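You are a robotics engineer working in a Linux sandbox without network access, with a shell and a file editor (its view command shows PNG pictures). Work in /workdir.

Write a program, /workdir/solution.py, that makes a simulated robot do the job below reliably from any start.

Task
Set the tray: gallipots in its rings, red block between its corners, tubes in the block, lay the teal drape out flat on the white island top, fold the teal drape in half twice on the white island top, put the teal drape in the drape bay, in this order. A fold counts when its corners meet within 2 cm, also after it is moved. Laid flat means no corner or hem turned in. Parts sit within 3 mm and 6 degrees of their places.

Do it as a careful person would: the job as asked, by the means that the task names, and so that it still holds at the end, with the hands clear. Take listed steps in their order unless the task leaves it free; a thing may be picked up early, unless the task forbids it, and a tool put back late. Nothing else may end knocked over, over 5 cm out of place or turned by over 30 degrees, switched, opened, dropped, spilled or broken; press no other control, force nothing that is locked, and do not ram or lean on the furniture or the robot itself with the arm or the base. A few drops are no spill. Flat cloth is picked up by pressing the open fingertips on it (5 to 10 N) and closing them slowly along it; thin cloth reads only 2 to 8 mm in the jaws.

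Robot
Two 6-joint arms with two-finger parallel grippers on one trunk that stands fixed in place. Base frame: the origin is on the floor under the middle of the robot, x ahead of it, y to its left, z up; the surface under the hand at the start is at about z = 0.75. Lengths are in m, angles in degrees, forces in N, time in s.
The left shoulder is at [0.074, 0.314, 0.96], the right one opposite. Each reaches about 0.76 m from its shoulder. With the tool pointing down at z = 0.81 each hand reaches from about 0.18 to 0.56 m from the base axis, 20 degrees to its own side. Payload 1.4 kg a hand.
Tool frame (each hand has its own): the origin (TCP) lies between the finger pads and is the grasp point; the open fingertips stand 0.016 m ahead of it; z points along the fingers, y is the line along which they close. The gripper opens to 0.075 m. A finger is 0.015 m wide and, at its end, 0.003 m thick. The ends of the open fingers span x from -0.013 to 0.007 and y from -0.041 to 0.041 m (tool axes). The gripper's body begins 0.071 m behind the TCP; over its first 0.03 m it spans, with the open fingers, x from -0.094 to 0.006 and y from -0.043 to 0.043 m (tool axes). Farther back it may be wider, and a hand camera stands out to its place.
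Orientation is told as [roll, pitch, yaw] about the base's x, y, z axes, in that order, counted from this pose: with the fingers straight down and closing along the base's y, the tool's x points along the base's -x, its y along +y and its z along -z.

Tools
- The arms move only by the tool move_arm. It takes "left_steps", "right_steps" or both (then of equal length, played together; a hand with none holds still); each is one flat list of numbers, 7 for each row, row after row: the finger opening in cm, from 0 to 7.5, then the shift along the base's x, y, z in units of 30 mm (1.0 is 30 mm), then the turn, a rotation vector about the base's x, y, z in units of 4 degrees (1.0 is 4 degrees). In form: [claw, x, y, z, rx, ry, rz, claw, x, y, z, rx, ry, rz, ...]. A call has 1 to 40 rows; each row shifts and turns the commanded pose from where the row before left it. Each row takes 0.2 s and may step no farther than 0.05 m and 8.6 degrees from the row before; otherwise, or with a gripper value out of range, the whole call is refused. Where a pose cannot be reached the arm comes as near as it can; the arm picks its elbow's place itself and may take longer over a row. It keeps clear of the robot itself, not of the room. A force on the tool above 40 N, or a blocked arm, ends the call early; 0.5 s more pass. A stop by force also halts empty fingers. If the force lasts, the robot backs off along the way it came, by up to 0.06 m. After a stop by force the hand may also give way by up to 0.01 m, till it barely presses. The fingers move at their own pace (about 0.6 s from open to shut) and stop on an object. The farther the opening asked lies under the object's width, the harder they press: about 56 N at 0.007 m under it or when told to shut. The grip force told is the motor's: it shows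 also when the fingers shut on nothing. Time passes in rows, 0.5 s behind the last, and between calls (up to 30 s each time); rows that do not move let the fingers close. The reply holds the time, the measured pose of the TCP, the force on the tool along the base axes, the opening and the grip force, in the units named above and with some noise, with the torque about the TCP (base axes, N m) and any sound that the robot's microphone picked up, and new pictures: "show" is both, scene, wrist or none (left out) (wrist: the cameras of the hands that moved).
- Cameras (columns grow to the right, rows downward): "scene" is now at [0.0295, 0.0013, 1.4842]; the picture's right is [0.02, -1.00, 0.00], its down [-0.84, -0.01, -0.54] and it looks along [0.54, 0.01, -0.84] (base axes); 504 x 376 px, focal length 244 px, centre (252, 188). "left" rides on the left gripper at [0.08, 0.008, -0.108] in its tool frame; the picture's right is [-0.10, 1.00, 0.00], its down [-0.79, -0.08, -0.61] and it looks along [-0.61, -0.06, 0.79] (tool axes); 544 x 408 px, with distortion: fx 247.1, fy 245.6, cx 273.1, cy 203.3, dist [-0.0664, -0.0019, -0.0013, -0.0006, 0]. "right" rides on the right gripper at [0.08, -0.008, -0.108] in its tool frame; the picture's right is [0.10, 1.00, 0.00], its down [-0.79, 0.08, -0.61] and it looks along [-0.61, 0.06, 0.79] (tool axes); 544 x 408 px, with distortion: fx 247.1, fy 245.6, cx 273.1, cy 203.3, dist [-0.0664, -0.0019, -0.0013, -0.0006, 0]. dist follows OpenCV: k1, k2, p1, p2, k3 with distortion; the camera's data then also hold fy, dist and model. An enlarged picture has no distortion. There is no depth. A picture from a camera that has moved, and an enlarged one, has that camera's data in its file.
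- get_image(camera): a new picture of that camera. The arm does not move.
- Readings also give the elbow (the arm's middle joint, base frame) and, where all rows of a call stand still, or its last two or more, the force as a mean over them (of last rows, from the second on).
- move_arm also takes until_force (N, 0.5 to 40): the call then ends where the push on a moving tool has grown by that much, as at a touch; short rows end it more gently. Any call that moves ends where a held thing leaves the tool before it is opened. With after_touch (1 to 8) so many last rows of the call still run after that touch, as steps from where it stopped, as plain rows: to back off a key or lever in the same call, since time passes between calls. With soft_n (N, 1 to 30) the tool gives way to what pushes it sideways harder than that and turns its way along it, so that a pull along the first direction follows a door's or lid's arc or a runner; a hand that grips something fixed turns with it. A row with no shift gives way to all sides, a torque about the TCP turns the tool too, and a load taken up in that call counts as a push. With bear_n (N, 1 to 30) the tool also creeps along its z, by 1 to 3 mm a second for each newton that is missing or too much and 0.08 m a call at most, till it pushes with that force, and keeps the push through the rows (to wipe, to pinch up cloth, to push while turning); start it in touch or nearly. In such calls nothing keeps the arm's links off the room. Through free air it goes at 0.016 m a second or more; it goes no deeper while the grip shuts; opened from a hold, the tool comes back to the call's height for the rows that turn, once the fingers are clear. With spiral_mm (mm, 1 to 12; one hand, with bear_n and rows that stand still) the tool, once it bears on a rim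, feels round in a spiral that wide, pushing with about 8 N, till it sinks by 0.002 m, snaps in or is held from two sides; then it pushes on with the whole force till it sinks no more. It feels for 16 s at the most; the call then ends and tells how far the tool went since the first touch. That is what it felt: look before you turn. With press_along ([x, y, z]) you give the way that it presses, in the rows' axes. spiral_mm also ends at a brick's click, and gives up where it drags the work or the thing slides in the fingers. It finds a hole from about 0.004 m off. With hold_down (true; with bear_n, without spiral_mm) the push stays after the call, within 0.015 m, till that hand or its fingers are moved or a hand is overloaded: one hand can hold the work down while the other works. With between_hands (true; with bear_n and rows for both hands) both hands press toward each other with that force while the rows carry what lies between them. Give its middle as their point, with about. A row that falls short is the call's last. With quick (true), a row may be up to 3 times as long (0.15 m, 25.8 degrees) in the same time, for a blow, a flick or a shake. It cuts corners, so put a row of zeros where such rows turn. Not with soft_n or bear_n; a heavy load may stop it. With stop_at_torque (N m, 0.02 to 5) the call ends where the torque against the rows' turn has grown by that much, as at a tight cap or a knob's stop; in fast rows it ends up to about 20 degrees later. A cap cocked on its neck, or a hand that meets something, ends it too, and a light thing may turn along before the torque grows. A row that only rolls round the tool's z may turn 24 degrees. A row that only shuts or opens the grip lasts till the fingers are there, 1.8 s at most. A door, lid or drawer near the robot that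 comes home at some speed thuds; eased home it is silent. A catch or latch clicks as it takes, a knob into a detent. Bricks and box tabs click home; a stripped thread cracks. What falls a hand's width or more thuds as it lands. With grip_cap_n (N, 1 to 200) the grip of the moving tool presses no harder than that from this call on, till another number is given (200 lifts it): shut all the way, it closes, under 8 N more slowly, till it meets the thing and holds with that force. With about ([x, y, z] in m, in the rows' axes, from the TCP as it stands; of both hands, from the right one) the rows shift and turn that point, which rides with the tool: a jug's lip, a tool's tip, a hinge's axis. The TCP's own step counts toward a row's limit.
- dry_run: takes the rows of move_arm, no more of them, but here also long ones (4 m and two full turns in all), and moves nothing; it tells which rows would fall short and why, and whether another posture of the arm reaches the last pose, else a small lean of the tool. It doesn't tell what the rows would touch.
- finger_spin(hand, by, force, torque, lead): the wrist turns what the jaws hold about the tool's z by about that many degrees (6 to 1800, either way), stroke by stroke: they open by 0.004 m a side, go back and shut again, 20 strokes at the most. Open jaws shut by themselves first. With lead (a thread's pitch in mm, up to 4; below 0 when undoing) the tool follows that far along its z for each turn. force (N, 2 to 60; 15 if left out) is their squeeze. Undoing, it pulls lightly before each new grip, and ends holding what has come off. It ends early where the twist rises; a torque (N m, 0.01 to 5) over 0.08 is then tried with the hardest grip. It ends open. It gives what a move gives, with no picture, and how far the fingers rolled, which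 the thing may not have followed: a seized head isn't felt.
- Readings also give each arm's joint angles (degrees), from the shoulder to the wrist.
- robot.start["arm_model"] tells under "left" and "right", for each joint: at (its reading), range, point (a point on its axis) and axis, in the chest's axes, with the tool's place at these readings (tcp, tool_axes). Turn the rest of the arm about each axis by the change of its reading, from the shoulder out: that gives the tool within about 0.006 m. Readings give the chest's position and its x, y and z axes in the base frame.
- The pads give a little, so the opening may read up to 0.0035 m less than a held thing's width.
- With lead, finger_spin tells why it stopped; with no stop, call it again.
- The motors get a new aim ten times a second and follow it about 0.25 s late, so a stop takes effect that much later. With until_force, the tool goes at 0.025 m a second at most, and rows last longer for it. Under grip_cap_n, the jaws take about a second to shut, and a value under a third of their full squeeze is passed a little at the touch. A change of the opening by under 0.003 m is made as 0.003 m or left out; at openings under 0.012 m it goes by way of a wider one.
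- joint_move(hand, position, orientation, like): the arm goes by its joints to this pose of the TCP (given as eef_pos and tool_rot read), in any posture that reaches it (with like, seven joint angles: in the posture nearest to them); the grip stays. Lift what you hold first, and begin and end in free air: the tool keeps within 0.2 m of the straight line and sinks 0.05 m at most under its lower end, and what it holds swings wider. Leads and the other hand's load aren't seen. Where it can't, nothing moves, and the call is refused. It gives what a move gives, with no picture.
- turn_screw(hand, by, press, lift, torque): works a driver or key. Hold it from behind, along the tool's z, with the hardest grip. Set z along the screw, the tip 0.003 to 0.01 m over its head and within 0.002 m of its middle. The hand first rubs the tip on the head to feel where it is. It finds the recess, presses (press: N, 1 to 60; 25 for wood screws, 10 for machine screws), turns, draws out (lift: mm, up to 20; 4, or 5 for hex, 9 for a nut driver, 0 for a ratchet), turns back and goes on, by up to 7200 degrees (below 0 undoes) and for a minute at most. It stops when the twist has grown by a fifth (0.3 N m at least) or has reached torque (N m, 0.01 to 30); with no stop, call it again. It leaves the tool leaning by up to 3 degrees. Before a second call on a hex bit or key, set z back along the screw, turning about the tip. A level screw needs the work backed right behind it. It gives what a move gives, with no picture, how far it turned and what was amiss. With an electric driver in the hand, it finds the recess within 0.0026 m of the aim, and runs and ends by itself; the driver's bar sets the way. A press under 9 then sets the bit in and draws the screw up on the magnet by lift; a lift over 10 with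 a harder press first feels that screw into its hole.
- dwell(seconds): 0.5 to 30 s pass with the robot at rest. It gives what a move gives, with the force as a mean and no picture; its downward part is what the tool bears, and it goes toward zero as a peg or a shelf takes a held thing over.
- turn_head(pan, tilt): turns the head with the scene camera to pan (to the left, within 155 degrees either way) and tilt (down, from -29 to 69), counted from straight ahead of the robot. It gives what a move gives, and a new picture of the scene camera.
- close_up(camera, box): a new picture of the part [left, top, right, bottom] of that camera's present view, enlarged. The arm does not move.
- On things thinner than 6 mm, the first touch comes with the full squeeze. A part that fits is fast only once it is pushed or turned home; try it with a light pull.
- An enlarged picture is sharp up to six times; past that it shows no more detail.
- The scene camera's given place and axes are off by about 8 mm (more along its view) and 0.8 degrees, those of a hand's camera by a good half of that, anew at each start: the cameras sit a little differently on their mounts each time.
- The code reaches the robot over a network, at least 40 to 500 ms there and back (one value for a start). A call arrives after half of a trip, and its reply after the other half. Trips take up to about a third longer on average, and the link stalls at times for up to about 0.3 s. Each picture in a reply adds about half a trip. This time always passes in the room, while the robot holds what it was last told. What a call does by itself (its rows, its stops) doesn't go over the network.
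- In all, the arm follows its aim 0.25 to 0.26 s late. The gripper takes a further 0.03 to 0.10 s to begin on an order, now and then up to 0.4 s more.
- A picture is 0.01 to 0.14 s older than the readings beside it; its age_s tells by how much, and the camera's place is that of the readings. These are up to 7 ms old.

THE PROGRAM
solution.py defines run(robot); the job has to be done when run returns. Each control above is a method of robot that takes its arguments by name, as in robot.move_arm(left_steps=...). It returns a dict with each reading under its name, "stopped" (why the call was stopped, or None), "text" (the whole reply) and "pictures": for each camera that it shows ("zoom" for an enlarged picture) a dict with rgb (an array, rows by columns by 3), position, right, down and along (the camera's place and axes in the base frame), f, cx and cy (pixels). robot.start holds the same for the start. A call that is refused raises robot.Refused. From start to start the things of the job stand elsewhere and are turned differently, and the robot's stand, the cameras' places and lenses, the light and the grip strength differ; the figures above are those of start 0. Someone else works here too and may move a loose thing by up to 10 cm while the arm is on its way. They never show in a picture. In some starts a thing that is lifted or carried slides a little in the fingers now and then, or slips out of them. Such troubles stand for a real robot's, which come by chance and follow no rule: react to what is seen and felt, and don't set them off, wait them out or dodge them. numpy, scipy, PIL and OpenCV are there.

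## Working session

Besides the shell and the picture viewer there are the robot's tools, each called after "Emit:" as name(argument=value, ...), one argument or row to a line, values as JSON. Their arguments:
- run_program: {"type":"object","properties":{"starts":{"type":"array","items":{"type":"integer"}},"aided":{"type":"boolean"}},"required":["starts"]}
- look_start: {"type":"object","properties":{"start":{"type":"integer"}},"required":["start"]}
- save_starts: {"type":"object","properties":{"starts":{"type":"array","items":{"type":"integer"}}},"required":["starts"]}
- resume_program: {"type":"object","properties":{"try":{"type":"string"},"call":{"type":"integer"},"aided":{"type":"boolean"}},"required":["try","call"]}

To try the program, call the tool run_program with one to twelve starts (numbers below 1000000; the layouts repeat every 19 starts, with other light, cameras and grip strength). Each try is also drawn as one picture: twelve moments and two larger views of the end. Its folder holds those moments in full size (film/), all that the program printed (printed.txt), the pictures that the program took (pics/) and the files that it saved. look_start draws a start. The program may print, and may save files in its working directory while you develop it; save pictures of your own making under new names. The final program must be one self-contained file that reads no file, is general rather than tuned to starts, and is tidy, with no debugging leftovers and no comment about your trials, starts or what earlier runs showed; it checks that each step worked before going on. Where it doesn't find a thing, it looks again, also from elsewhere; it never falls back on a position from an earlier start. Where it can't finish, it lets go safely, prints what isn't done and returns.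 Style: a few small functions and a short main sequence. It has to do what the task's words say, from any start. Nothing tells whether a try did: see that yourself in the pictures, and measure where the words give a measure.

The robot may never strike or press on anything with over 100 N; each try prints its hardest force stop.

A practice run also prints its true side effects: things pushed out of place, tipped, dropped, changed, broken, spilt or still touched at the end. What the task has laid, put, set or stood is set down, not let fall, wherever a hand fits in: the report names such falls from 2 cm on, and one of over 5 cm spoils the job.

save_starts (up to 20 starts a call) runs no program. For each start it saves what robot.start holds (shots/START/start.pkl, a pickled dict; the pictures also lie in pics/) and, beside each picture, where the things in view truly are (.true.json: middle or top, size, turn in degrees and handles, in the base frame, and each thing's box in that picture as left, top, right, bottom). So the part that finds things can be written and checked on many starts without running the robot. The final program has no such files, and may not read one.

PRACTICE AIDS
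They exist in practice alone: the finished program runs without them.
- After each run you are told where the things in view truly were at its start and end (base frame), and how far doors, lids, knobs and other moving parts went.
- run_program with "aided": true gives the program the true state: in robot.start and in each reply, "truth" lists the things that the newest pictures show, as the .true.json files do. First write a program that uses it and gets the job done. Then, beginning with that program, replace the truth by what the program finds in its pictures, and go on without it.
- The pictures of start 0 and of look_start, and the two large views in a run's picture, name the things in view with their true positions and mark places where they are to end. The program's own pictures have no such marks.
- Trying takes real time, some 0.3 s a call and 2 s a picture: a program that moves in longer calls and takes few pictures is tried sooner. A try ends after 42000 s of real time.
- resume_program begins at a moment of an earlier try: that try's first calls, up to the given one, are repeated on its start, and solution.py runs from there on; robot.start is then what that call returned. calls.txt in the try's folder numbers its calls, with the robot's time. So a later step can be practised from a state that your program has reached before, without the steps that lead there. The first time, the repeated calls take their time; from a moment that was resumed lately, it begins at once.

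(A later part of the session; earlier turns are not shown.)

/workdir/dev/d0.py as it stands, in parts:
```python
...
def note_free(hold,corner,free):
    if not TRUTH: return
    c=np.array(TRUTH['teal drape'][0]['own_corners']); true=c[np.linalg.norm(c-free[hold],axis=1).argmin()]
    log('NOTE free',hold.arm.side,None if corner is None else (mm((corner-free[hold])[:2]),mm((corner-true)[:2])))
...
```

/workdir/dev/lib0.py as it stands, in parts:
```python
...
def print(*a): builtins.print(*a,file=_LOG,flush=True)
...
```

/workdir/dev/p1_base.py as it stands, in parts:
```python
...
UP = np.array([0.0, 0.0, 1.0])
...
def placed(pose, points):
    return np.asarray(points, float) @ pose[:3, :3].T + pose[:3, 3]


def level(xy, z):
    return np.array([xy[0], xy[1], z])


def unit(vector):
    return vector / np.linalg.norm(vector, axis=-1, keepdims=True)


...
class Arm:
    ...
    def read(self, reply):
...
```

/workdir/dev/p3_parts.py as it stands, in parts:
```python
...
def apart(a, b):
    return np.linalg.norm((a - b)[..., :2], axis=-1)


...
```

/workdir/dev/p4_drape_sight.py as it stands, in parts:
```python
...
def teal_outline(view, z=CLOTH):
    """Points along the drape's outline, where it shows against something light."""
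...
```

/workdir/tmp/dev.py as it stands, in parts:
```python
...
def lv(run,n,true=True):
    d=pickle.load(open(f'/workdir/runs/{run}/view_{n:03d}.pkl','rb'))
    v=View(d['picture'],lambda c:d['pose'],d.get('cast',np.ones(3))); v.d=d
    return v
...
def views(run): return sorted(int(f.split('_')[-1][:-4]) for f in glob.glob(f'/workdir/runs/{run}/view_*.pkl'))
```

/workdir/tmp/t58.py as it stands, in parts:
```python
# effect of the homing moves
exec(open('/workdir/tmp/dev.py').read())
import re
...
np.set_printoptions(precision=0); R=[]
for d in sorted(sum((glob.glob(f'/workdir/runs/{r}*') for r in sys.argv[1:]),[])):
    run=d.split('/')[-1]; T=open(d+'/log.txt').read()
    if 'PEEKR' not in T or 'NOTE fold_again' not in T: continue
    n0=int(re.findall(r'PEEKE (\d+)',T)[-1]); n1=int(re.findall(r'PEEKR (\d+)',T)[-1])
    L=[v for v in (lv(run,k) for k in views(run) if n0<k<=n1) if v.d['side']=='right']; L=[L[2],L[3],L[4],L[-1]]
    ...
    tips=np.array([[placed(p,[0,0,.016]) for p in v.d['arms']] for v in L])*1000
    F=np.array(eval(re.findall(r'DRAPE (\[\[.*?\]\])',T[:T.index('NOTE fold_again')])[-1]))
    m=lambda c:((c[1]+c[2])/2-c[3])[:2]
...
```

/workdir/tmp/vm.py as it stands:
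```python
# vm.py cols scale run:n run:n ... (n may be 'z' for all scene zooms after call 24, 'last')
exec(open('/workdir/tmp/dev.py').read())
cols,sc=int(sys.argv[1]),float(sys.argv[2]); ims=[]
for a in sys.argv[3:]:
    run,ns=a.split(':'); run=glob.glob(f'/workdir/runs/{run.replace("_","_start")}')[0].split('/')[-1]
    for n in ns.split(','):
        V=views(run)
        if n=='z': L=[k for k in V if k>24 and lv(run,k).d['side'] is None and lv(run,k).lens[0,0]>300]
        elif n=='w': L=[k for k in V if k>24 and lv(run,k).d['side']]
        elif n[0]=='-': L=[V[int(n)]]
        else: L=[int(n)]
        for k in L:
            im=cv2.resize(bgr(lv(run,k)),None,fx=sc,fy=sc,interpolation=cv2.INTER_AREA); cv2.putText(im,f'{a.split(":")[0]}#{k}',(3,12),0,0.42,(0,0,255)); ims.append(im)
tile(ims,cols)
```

View /workdir/tmp/m.png

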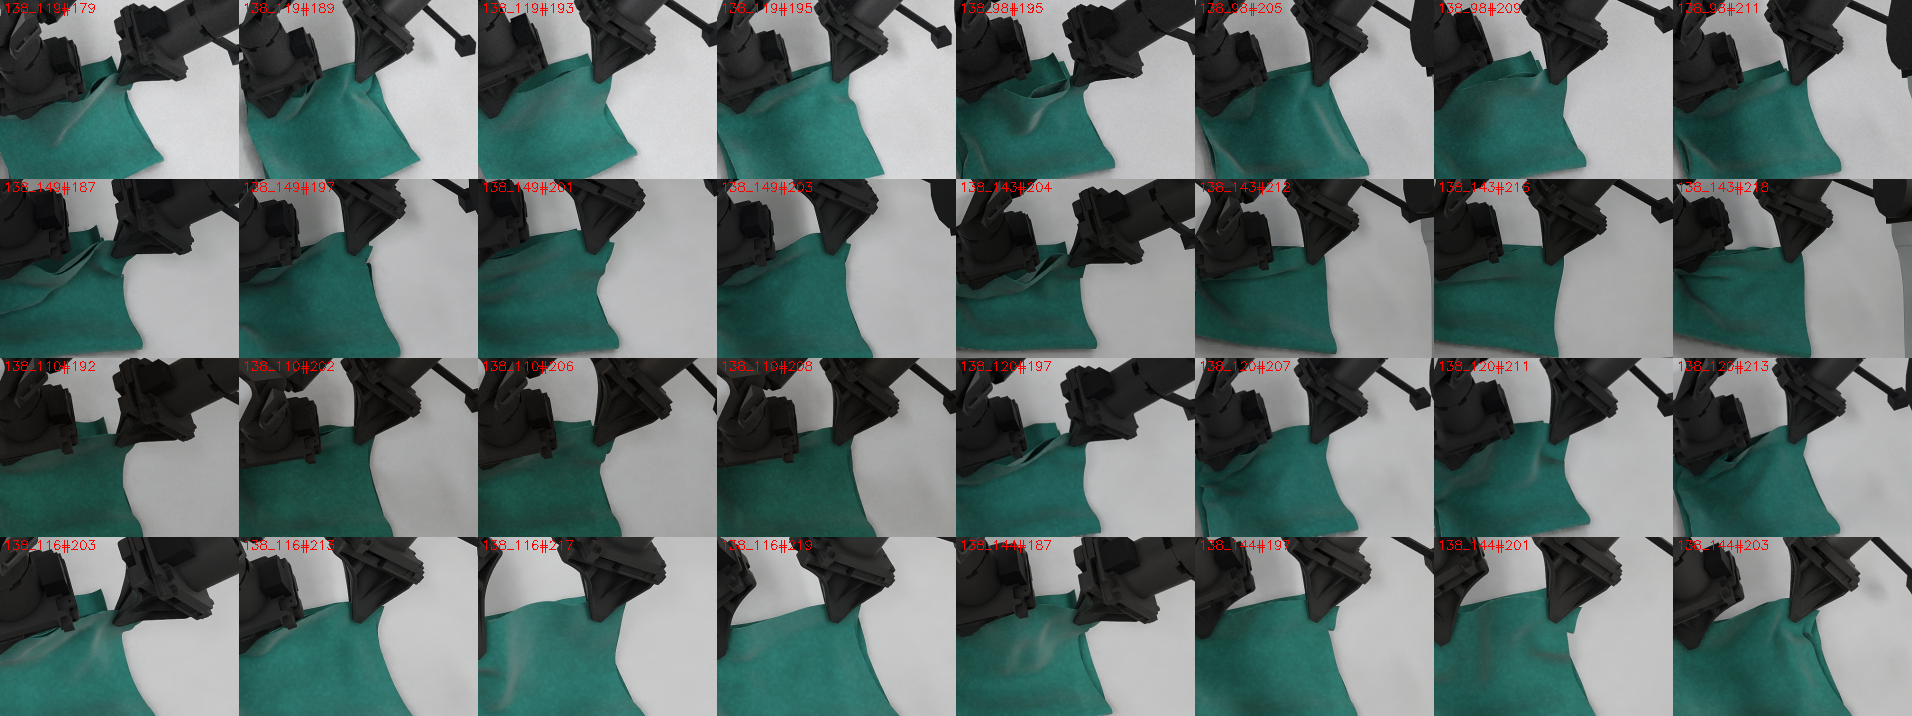

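```bash
cd /workdir && cat > tmp/t59.py <<'E'
# the second landing, stage by stage
exec(open('/workdir/tmp/dev.py').read())
import re,warnings; warnings.simplefilter('ignore')
def log(*a): pass
np.set_printoptions(precision=0); R=[]
for d in sorted(sum((glob.glob(f'/workdir/runs/{r}*') for r in sys.argv[1:]),[])):
    run=d.split('/')[-1]; T=open(d+'/log.txt').read()
    if 'PEEKR' not in T or 'NOTE fold_again' not in T or run=='138_start110': continue
    n0=int(re.findall(r'PEEKE (\d+)',T)[-1]); n1=int(re.findall(r'PEEKR (\d+)',T)[-1])
    L=[v for v in (lv(run,k) for k in views(run) if n0<k<=n1) if v.d['side']=='right']; L=[L[2],L[3],L[4],L[-1]]
    C=np.array([v.d['truth']['teal drape'][0]['own_corners'] for v in L])[:,:,:3]*1000
    tips=np.array([placed(v.d['tool'],[0,0,.016]) for v in L]); tool=L[-1].d['tool']; w=unit(level(tool[:3,1],0)); w*=np.sign(w[0]); al=np.cross(UP,w); M=np.c_[w,al]
    F=np.array(eval(re.findall(r'DRAPE (\[\[.*?\]\])',T[:T.index('NOTE fold_again')])[-1]))
    m=np.array([((c[1]+c[2])/2-c[3])@M for c in [*C,F]]); o=[]
    for v,t,k in zip(L,tips,(.076,.076,.029,.029)):
        p=teal_outline(v); p=p[apart(p,t+w*k-al*.023)<.06]; o.append((t-p[(p@(al-0.5*w)).argmin()])@M*1000)
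    o=np.array(o); u=(teal_outline(lv(run,int(re.findall(r'PEEKG (\d+)',T)[3])),tips[1][2])-tips[1])@np.c_[w,-al]*1000; u=u[(np.abs(u[:,0]-4)<21)&(np.abs(u[:,1]-25)<25)]
    fl=np.polyfit(*u.T,1)[0]*np.ptp(u[:,0])
    print(run.replace('start',''),'oy',o[:,1],'my',m[:,1],'my-oy',m[:,1]-o[[0,1,2,3,3],1],'drift',np.diff(C[:,3]@al),np.diff(C[:,3]@w),'b',(F[1]-F[2])@M,'ox',o[:,0],'mx',m[3:,0],'fl',round(fl),round(u[:,1].max()))
    R.append(np.r_[m[4,1]-o[1:,1],m[4,1]-(o[1,1]+o[3,1])/2,m[4,0]-o[3,0],m[4,0]-o[3,0]-(F[0]-F[3])@w/2,fl,u[:,1].max(),(F[1]-F[2])@al])
R=np.array(R); np.set_printoptions(precision=1); print(R.mean(0),R.std(0)); print(np.corrcoef(R.T)[6:])
E
python3 tmp/t59.py 138 | sed 's/\. / /g; s/\.\]/]/g; s/  */ /g'; sed -n '/^def search_tray/,/^def sight_marks/p' dev/p2_calib.py | head -60
```

```text
138_116 oy [22 35 41 36] my [-10 10 9 3 5] my-oy [-31 -25 -32 -33 -31] drift [ 1 1 -1] [-1 -0 6] b [ 3 -7] ox [-70 -74 -29 -23] mx [-16 9] fl 18 38
138_119 oy [18 26 26 8] my [ -2 -1 -13 -25 -21] my-oy [-20 -27 -39 -33 -30] drift [-8 0 -8] [11 0 12] b [6 1] ox [-71 -76 -35 -25] mx [-21 5] fl 14 27
138_120 oy [15 34 33 26] my [-6 4 -1 -3 1] my-oy [-21 -30 -33 -29 -24] drift [2 0 3] [5 0 3] b [ 4 -6] ox [-64 -67 -24 -24] mx [-14 7] fl 12 25
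138_122 oy [20 29 36 28] my [-6 1 1 2 -1] my-oy [-26 -28 -35 -27 -29] drift [ 0 -0 0] [ 0 -1 3] b [ 3 -5] ox [-71 -66 -34 -26] mx [-17 7] fl 15 29
138_124 oy [22 23 43 28] my [-7 -0 3 -3 -0] my-oy [-29 -23 -40 -31 -28] drift [ 7 0 -2] [3 0 7] b [ 3 -7] ox [-66 -78 -26 -31] mx [-14 8] fl 22 29
138_143 oy [34 24 28 25] my [ 9 9 9 8 -1] my-oy [-25 -15 -19 -17 -26] drift [-7 -1 -6] [-8 0 9] b [5 0] ox [-64 -68 -28 -24] mx [-6 15] fl 10 20
138_144 oy [30 33 48 32] my [-1 0 2 -2 3] my-oy [-31 -33 -45 -34 -29] drift [ 8 -0 -8] [10 -1 -4] b [ 2 -15] ox [-74 -79 -30 -26] mx [-16 9] fl 22 39
138_148 oy [43 44 20 14] my [ 21 17 -2 -11 -14] my-oy [-22 -26 -22 -25 -28] drift [ 1 0 -1] [-2 0 7] b [5 3] ox [-64 -66 -30 -25] mx [-15 7] fl 11 19
138_149 oy [16 19 27 15] my [-16 -12 -9 -23 -22] my-oy [-32 -31 -36 -38 -37] drift [-1 0 -6] [1 0 8] b [ 6 -5] ox [-70 -67 -27 -23] mx [-15 9] fl 22 23
138_98 oy [18 23 14 10] my [ -1 2 -13 -16 -17] my-oy [-18 -21 -27 -26 -27] drift [-9 1 1] [ 4 11 32] b [-2 0] ox [-79 -83 -41 -40] mx [-36 -8] fl 10 25
[-35.9 -38.4 -28.9 -32.4 33.5 29.9 15.6 27.5 -4 ] [10.1 6.8 3.2 5.5 2.9 3.2 4.7 6.5 5.1]
[[ 0.4 -0.8 -0.6 0.2 0.3 0.3 1 0.6 -0.8]
 [ 0.4 -0.3 -0.2 0.3 0.1 0.2 0.6 1 -0.8]
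 [-0.6 0.4 0.2 -0.5 -0.3 -0.3 -0.8 -0.8 1 ]]
def search_tray(view):
    """Where a whole picture shows the marks, as x, y and turn, or None."""
    red, _, blue = colours(view, 0.5)
    grid = grid_of(np.arange(0.1, 0.75, 0.002), np.arange(-0.5, 0.65, 0.002), FLOOR + MARK_HEIGHT / 2)
    blueness = view.sample(np.clip((blue - red) / (blue + red + 30), 0, 0.3), grid)
    patch = grid_of(np.arange(-35, 36) * 0.002, np.arange(-70, 71) * 0.002, 0.0)
    best = (0.45, None)
    for yaw in np.radians(np.arange(-30, 31, 3)):
        marks = marks_distance(patch.reshape(-1, 3) @ turn(UP * yaw)).reshape(patch.shape[:2]) < 0.0005
        match = cv2.matchTemplate(blueness, cv2.GaussianBlur(marks.astype(np.float32), (0, 0), 1.3),
                                  cv2.TM_CCOEFF_NORMED)
        row, column = np.unravel_index(match.argmax(), match.shape)
        if match.max() > best[0]:
            best = (match.max(), np.r_[grid[row + 35, column + 70, :2], yaw])
    return best[1]


def sight_marks(view, tray, doubt=0.06, hidden=None):
```

```bash
cd /workdir && awk '/^#196 /,/^#226 /' runs/138_start98/log.txt | grep -v "get_image\|close_up\|PEEK" | sed -E 's/\]\[[-0-9. ]*\] F/] F/g; s/ g=[0-9.]*//g; s/move_arm t=[0-9.]*//; s/  */ /g' | cut -c1-260; python3 tmp/vm.py 4 0.85 138_98:208,211,212,223
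```

```text
#196 | l n=6 at [ 0.406 -0.096 0.7851] err [ 0.4 -0.7 2.7] F[ 0.1 0.1 -0.1] w=0.0024 | r n=6 at [ 0.4297 -0.2563 0.7869] err [ 2.1 -3.6 7.9] F[-7.3 1.3 2.4] w=0.0024 
#197 | l n=1 at [ 0.4069 -0.0968 0.7791] err [ 0.9 -0.9 -3.3] F[ 1.3 -1.2 1.3] w=0.0024 
#198 | l n=7 at [ 0.4098 -0.1016 0.7718] err [ 3.6 -5.6 1.8] F[-5.9 4.5 3.9] w=0.0024 
#199 | l n=3 at [ 0.4118 -0.0967 0.7882] err [ 5.8 -0.7 3.6] F[-2.1 2.4 -2. ] w=0.0024 
#200 | r n=1 at [ 0.4305 -0.2579 0.7858] err [ 0.6 -1.6 6.3] F[-7.9 1.3 4. ] w=0.0024 
#201 | r n=7 at [ 0.4264 -0.2525 0.7746] err [-3.9 3.9 6.6] F[ 2.8 -1.7 8.8] w=0.0024 
#202 | r n=1 at [ 0.426 -0.2533 0.7714] err [-3.9 3.1 -8.6] F[-1. 0.3 -1.2] w=0.0024 
#203 | r n=7 at [ 0.4303 -0.2593 0.7701] err [ 0.5 -3. 2.8] F[2.8 1. 2.9] w=0.0024 
#204 | r n=3 at [ 0.4351 -0.2569 0.7854] err [ 5.6 -0.5 -1.2] F[ 2. -0.4 -1.6] w=0.0024 
NOTE key flare -1
#206 | l n=4 at [ 0.3749 -0.0976 0.8451] err [ 3.3 -1.5 9.1] F[ 6.4 -6.8 -0.1] w=0.0024 | r n=4 at [ 0.39 -0.2647 0.8375] err [-1.5 -5.3 2.5] F[ 4.2 -0.7 -0.6] w=0.0024 
NOTE free right ([9, -15], [-24, 0])
NOTE free left ([12, -9], [-34, 190])
#210 | l n=6 at [ 0.4222 -0.108 0.7941] err [-2.4 -3.6 11.8] F[ 2.8 -4. -0.7] w=0.0024 | r n=6 at [ 0.445 -0.2758 0.7805] err [ 0.7 -1.6 0. ] F[-7.8 0.6 0.5] w=0.0024 
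NOTE free right ([9, -4], [-27, -5])
NOTE key home [12, -2, 0]
#213 | l n=1 at [ 0.4355 -0.1118 0.7891] err [ 1.3 -1.3 6.9] F[-1.7 0.9 1.2] w=0.0024 | r n=1 at [ 0.4534 -0.2787 0.7795] err [-2.2 -0.7 -1.9] F[ 6.2 -1. -1.2] w=0.0024 
#214 | l n=1 at [ 0.4353 -0.1138 0.7809] err [ 1.1 -3.3 -1.6] F[ 3.9 -2.1 0.3] w=0.0024 | r n=1 at [ 0.4554 -0.2783 0.781 ] err [-0.2 -0.3 -0.2] F[ 4.9 -0.6 -0.2] w=0.0024 
NOTE free right ([12, 1], [14, 12])
NOTE key home [12, 1, 0]
#216 | l n=1 at [ 0.4472 -0.1129 0.7796] err [ 1.1 -0.5 -2.9] F[ 7.6 -7.8 0.5] w=0.0024 | r n=1 at [ 0.4711 -0.2777 0.7842] err [ 3.4 -0.9 3.3] F[-7.4 1.4 0.1] w=0.0024 
#217 | l n=1 at [ 0.447 -0.1133 0.7808] err [ 0.8 -0.9 -1.7] F[-1. 1.2 -0.4] w=0.0024 | r n=1 at [ 0.4651 -0.2773 0.7788] err [-2.7 -0.4 -2.7] F[2.7 0.4 0.3] w=0.0024 
NOTE free right ([12, 1], [16, 14])
NOTE key home [15, 1, 2]
#219 | l n=1 at [ 0.4596 -0.1127 0.7807] err [-0.6 -0.8 -1.7] F[-1. 2. -0.6] w=0.0024 | r n=1 at [ 0.4823 -0.2785 0.7825] err [ 2.8 -2.8 1.6] F[-7.5 0.9 -0.3] w=0.0024 
#220 | l n=1 at [ 0.4607 -0.1137 0.7832] err [ 0.6 -1.7 1. ] F[ 3.9 -4.4 -0.9] w=0.0024 | r n=1 at [ 0.4803 -0.2777 0.7803] err [ 0.6 -1.9 -0.9] F[-4.2 0.5 0.5] w=0.0024 
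#221 | l n=1 at [ 0.4605 -0.1134 0.7827] err [ 0.3 -1.5 0.5] F[-0.1 0.1 -0.3] w=0.0024 | r n=1 at [ 0.481 -0.2768 0.781 ] err [ 1.3 -1. -0.1] F[-3.1 0.4 0.9] w=0.0024 
#222 | l n=1 at [ 0.4608 -0.1126 0.7819] err [ 0.7 -0.7 -0.3] F[ 4.1 -4.2 -0.1] w=0.0024 | r n=1 at [ 0.4818 -0.2779 0.7804] err [ 2.2 -2.1 -0.6] F[-6.1 0.7 -0.6] w=0.0024 
DRAPE [[545, -267, 767], [502, -296, 787], [504, -295, 798], [539, -279, 752]] {'top_z': 0.805, 'lies_open': 0.27}
NOTE release [([464, -119, 768], 'took', [14, 23], 'z', [0.2, -0.41, -0.89], 'y', [0.98, 0.02, 0.21]), ([477, -270, 767], 'took', [14, 15], 'z', [-0.27, 0.49, -0.83], 'y', [-0.95, -0.01, 0.31])]
#226 | l n=2 at [ 0.4607 -0.1127 0.7817] err [ 0.6 -0.8 -0.5] F[ 2.5 -2.9 -1.7] w=0.0404 | r n=2 at [ 0.4823 -0.2784 0.7809] err [ 2.7 -2.6 -0.1] F[ 0.4 -0.1 -0.7] w=0.0404 
```

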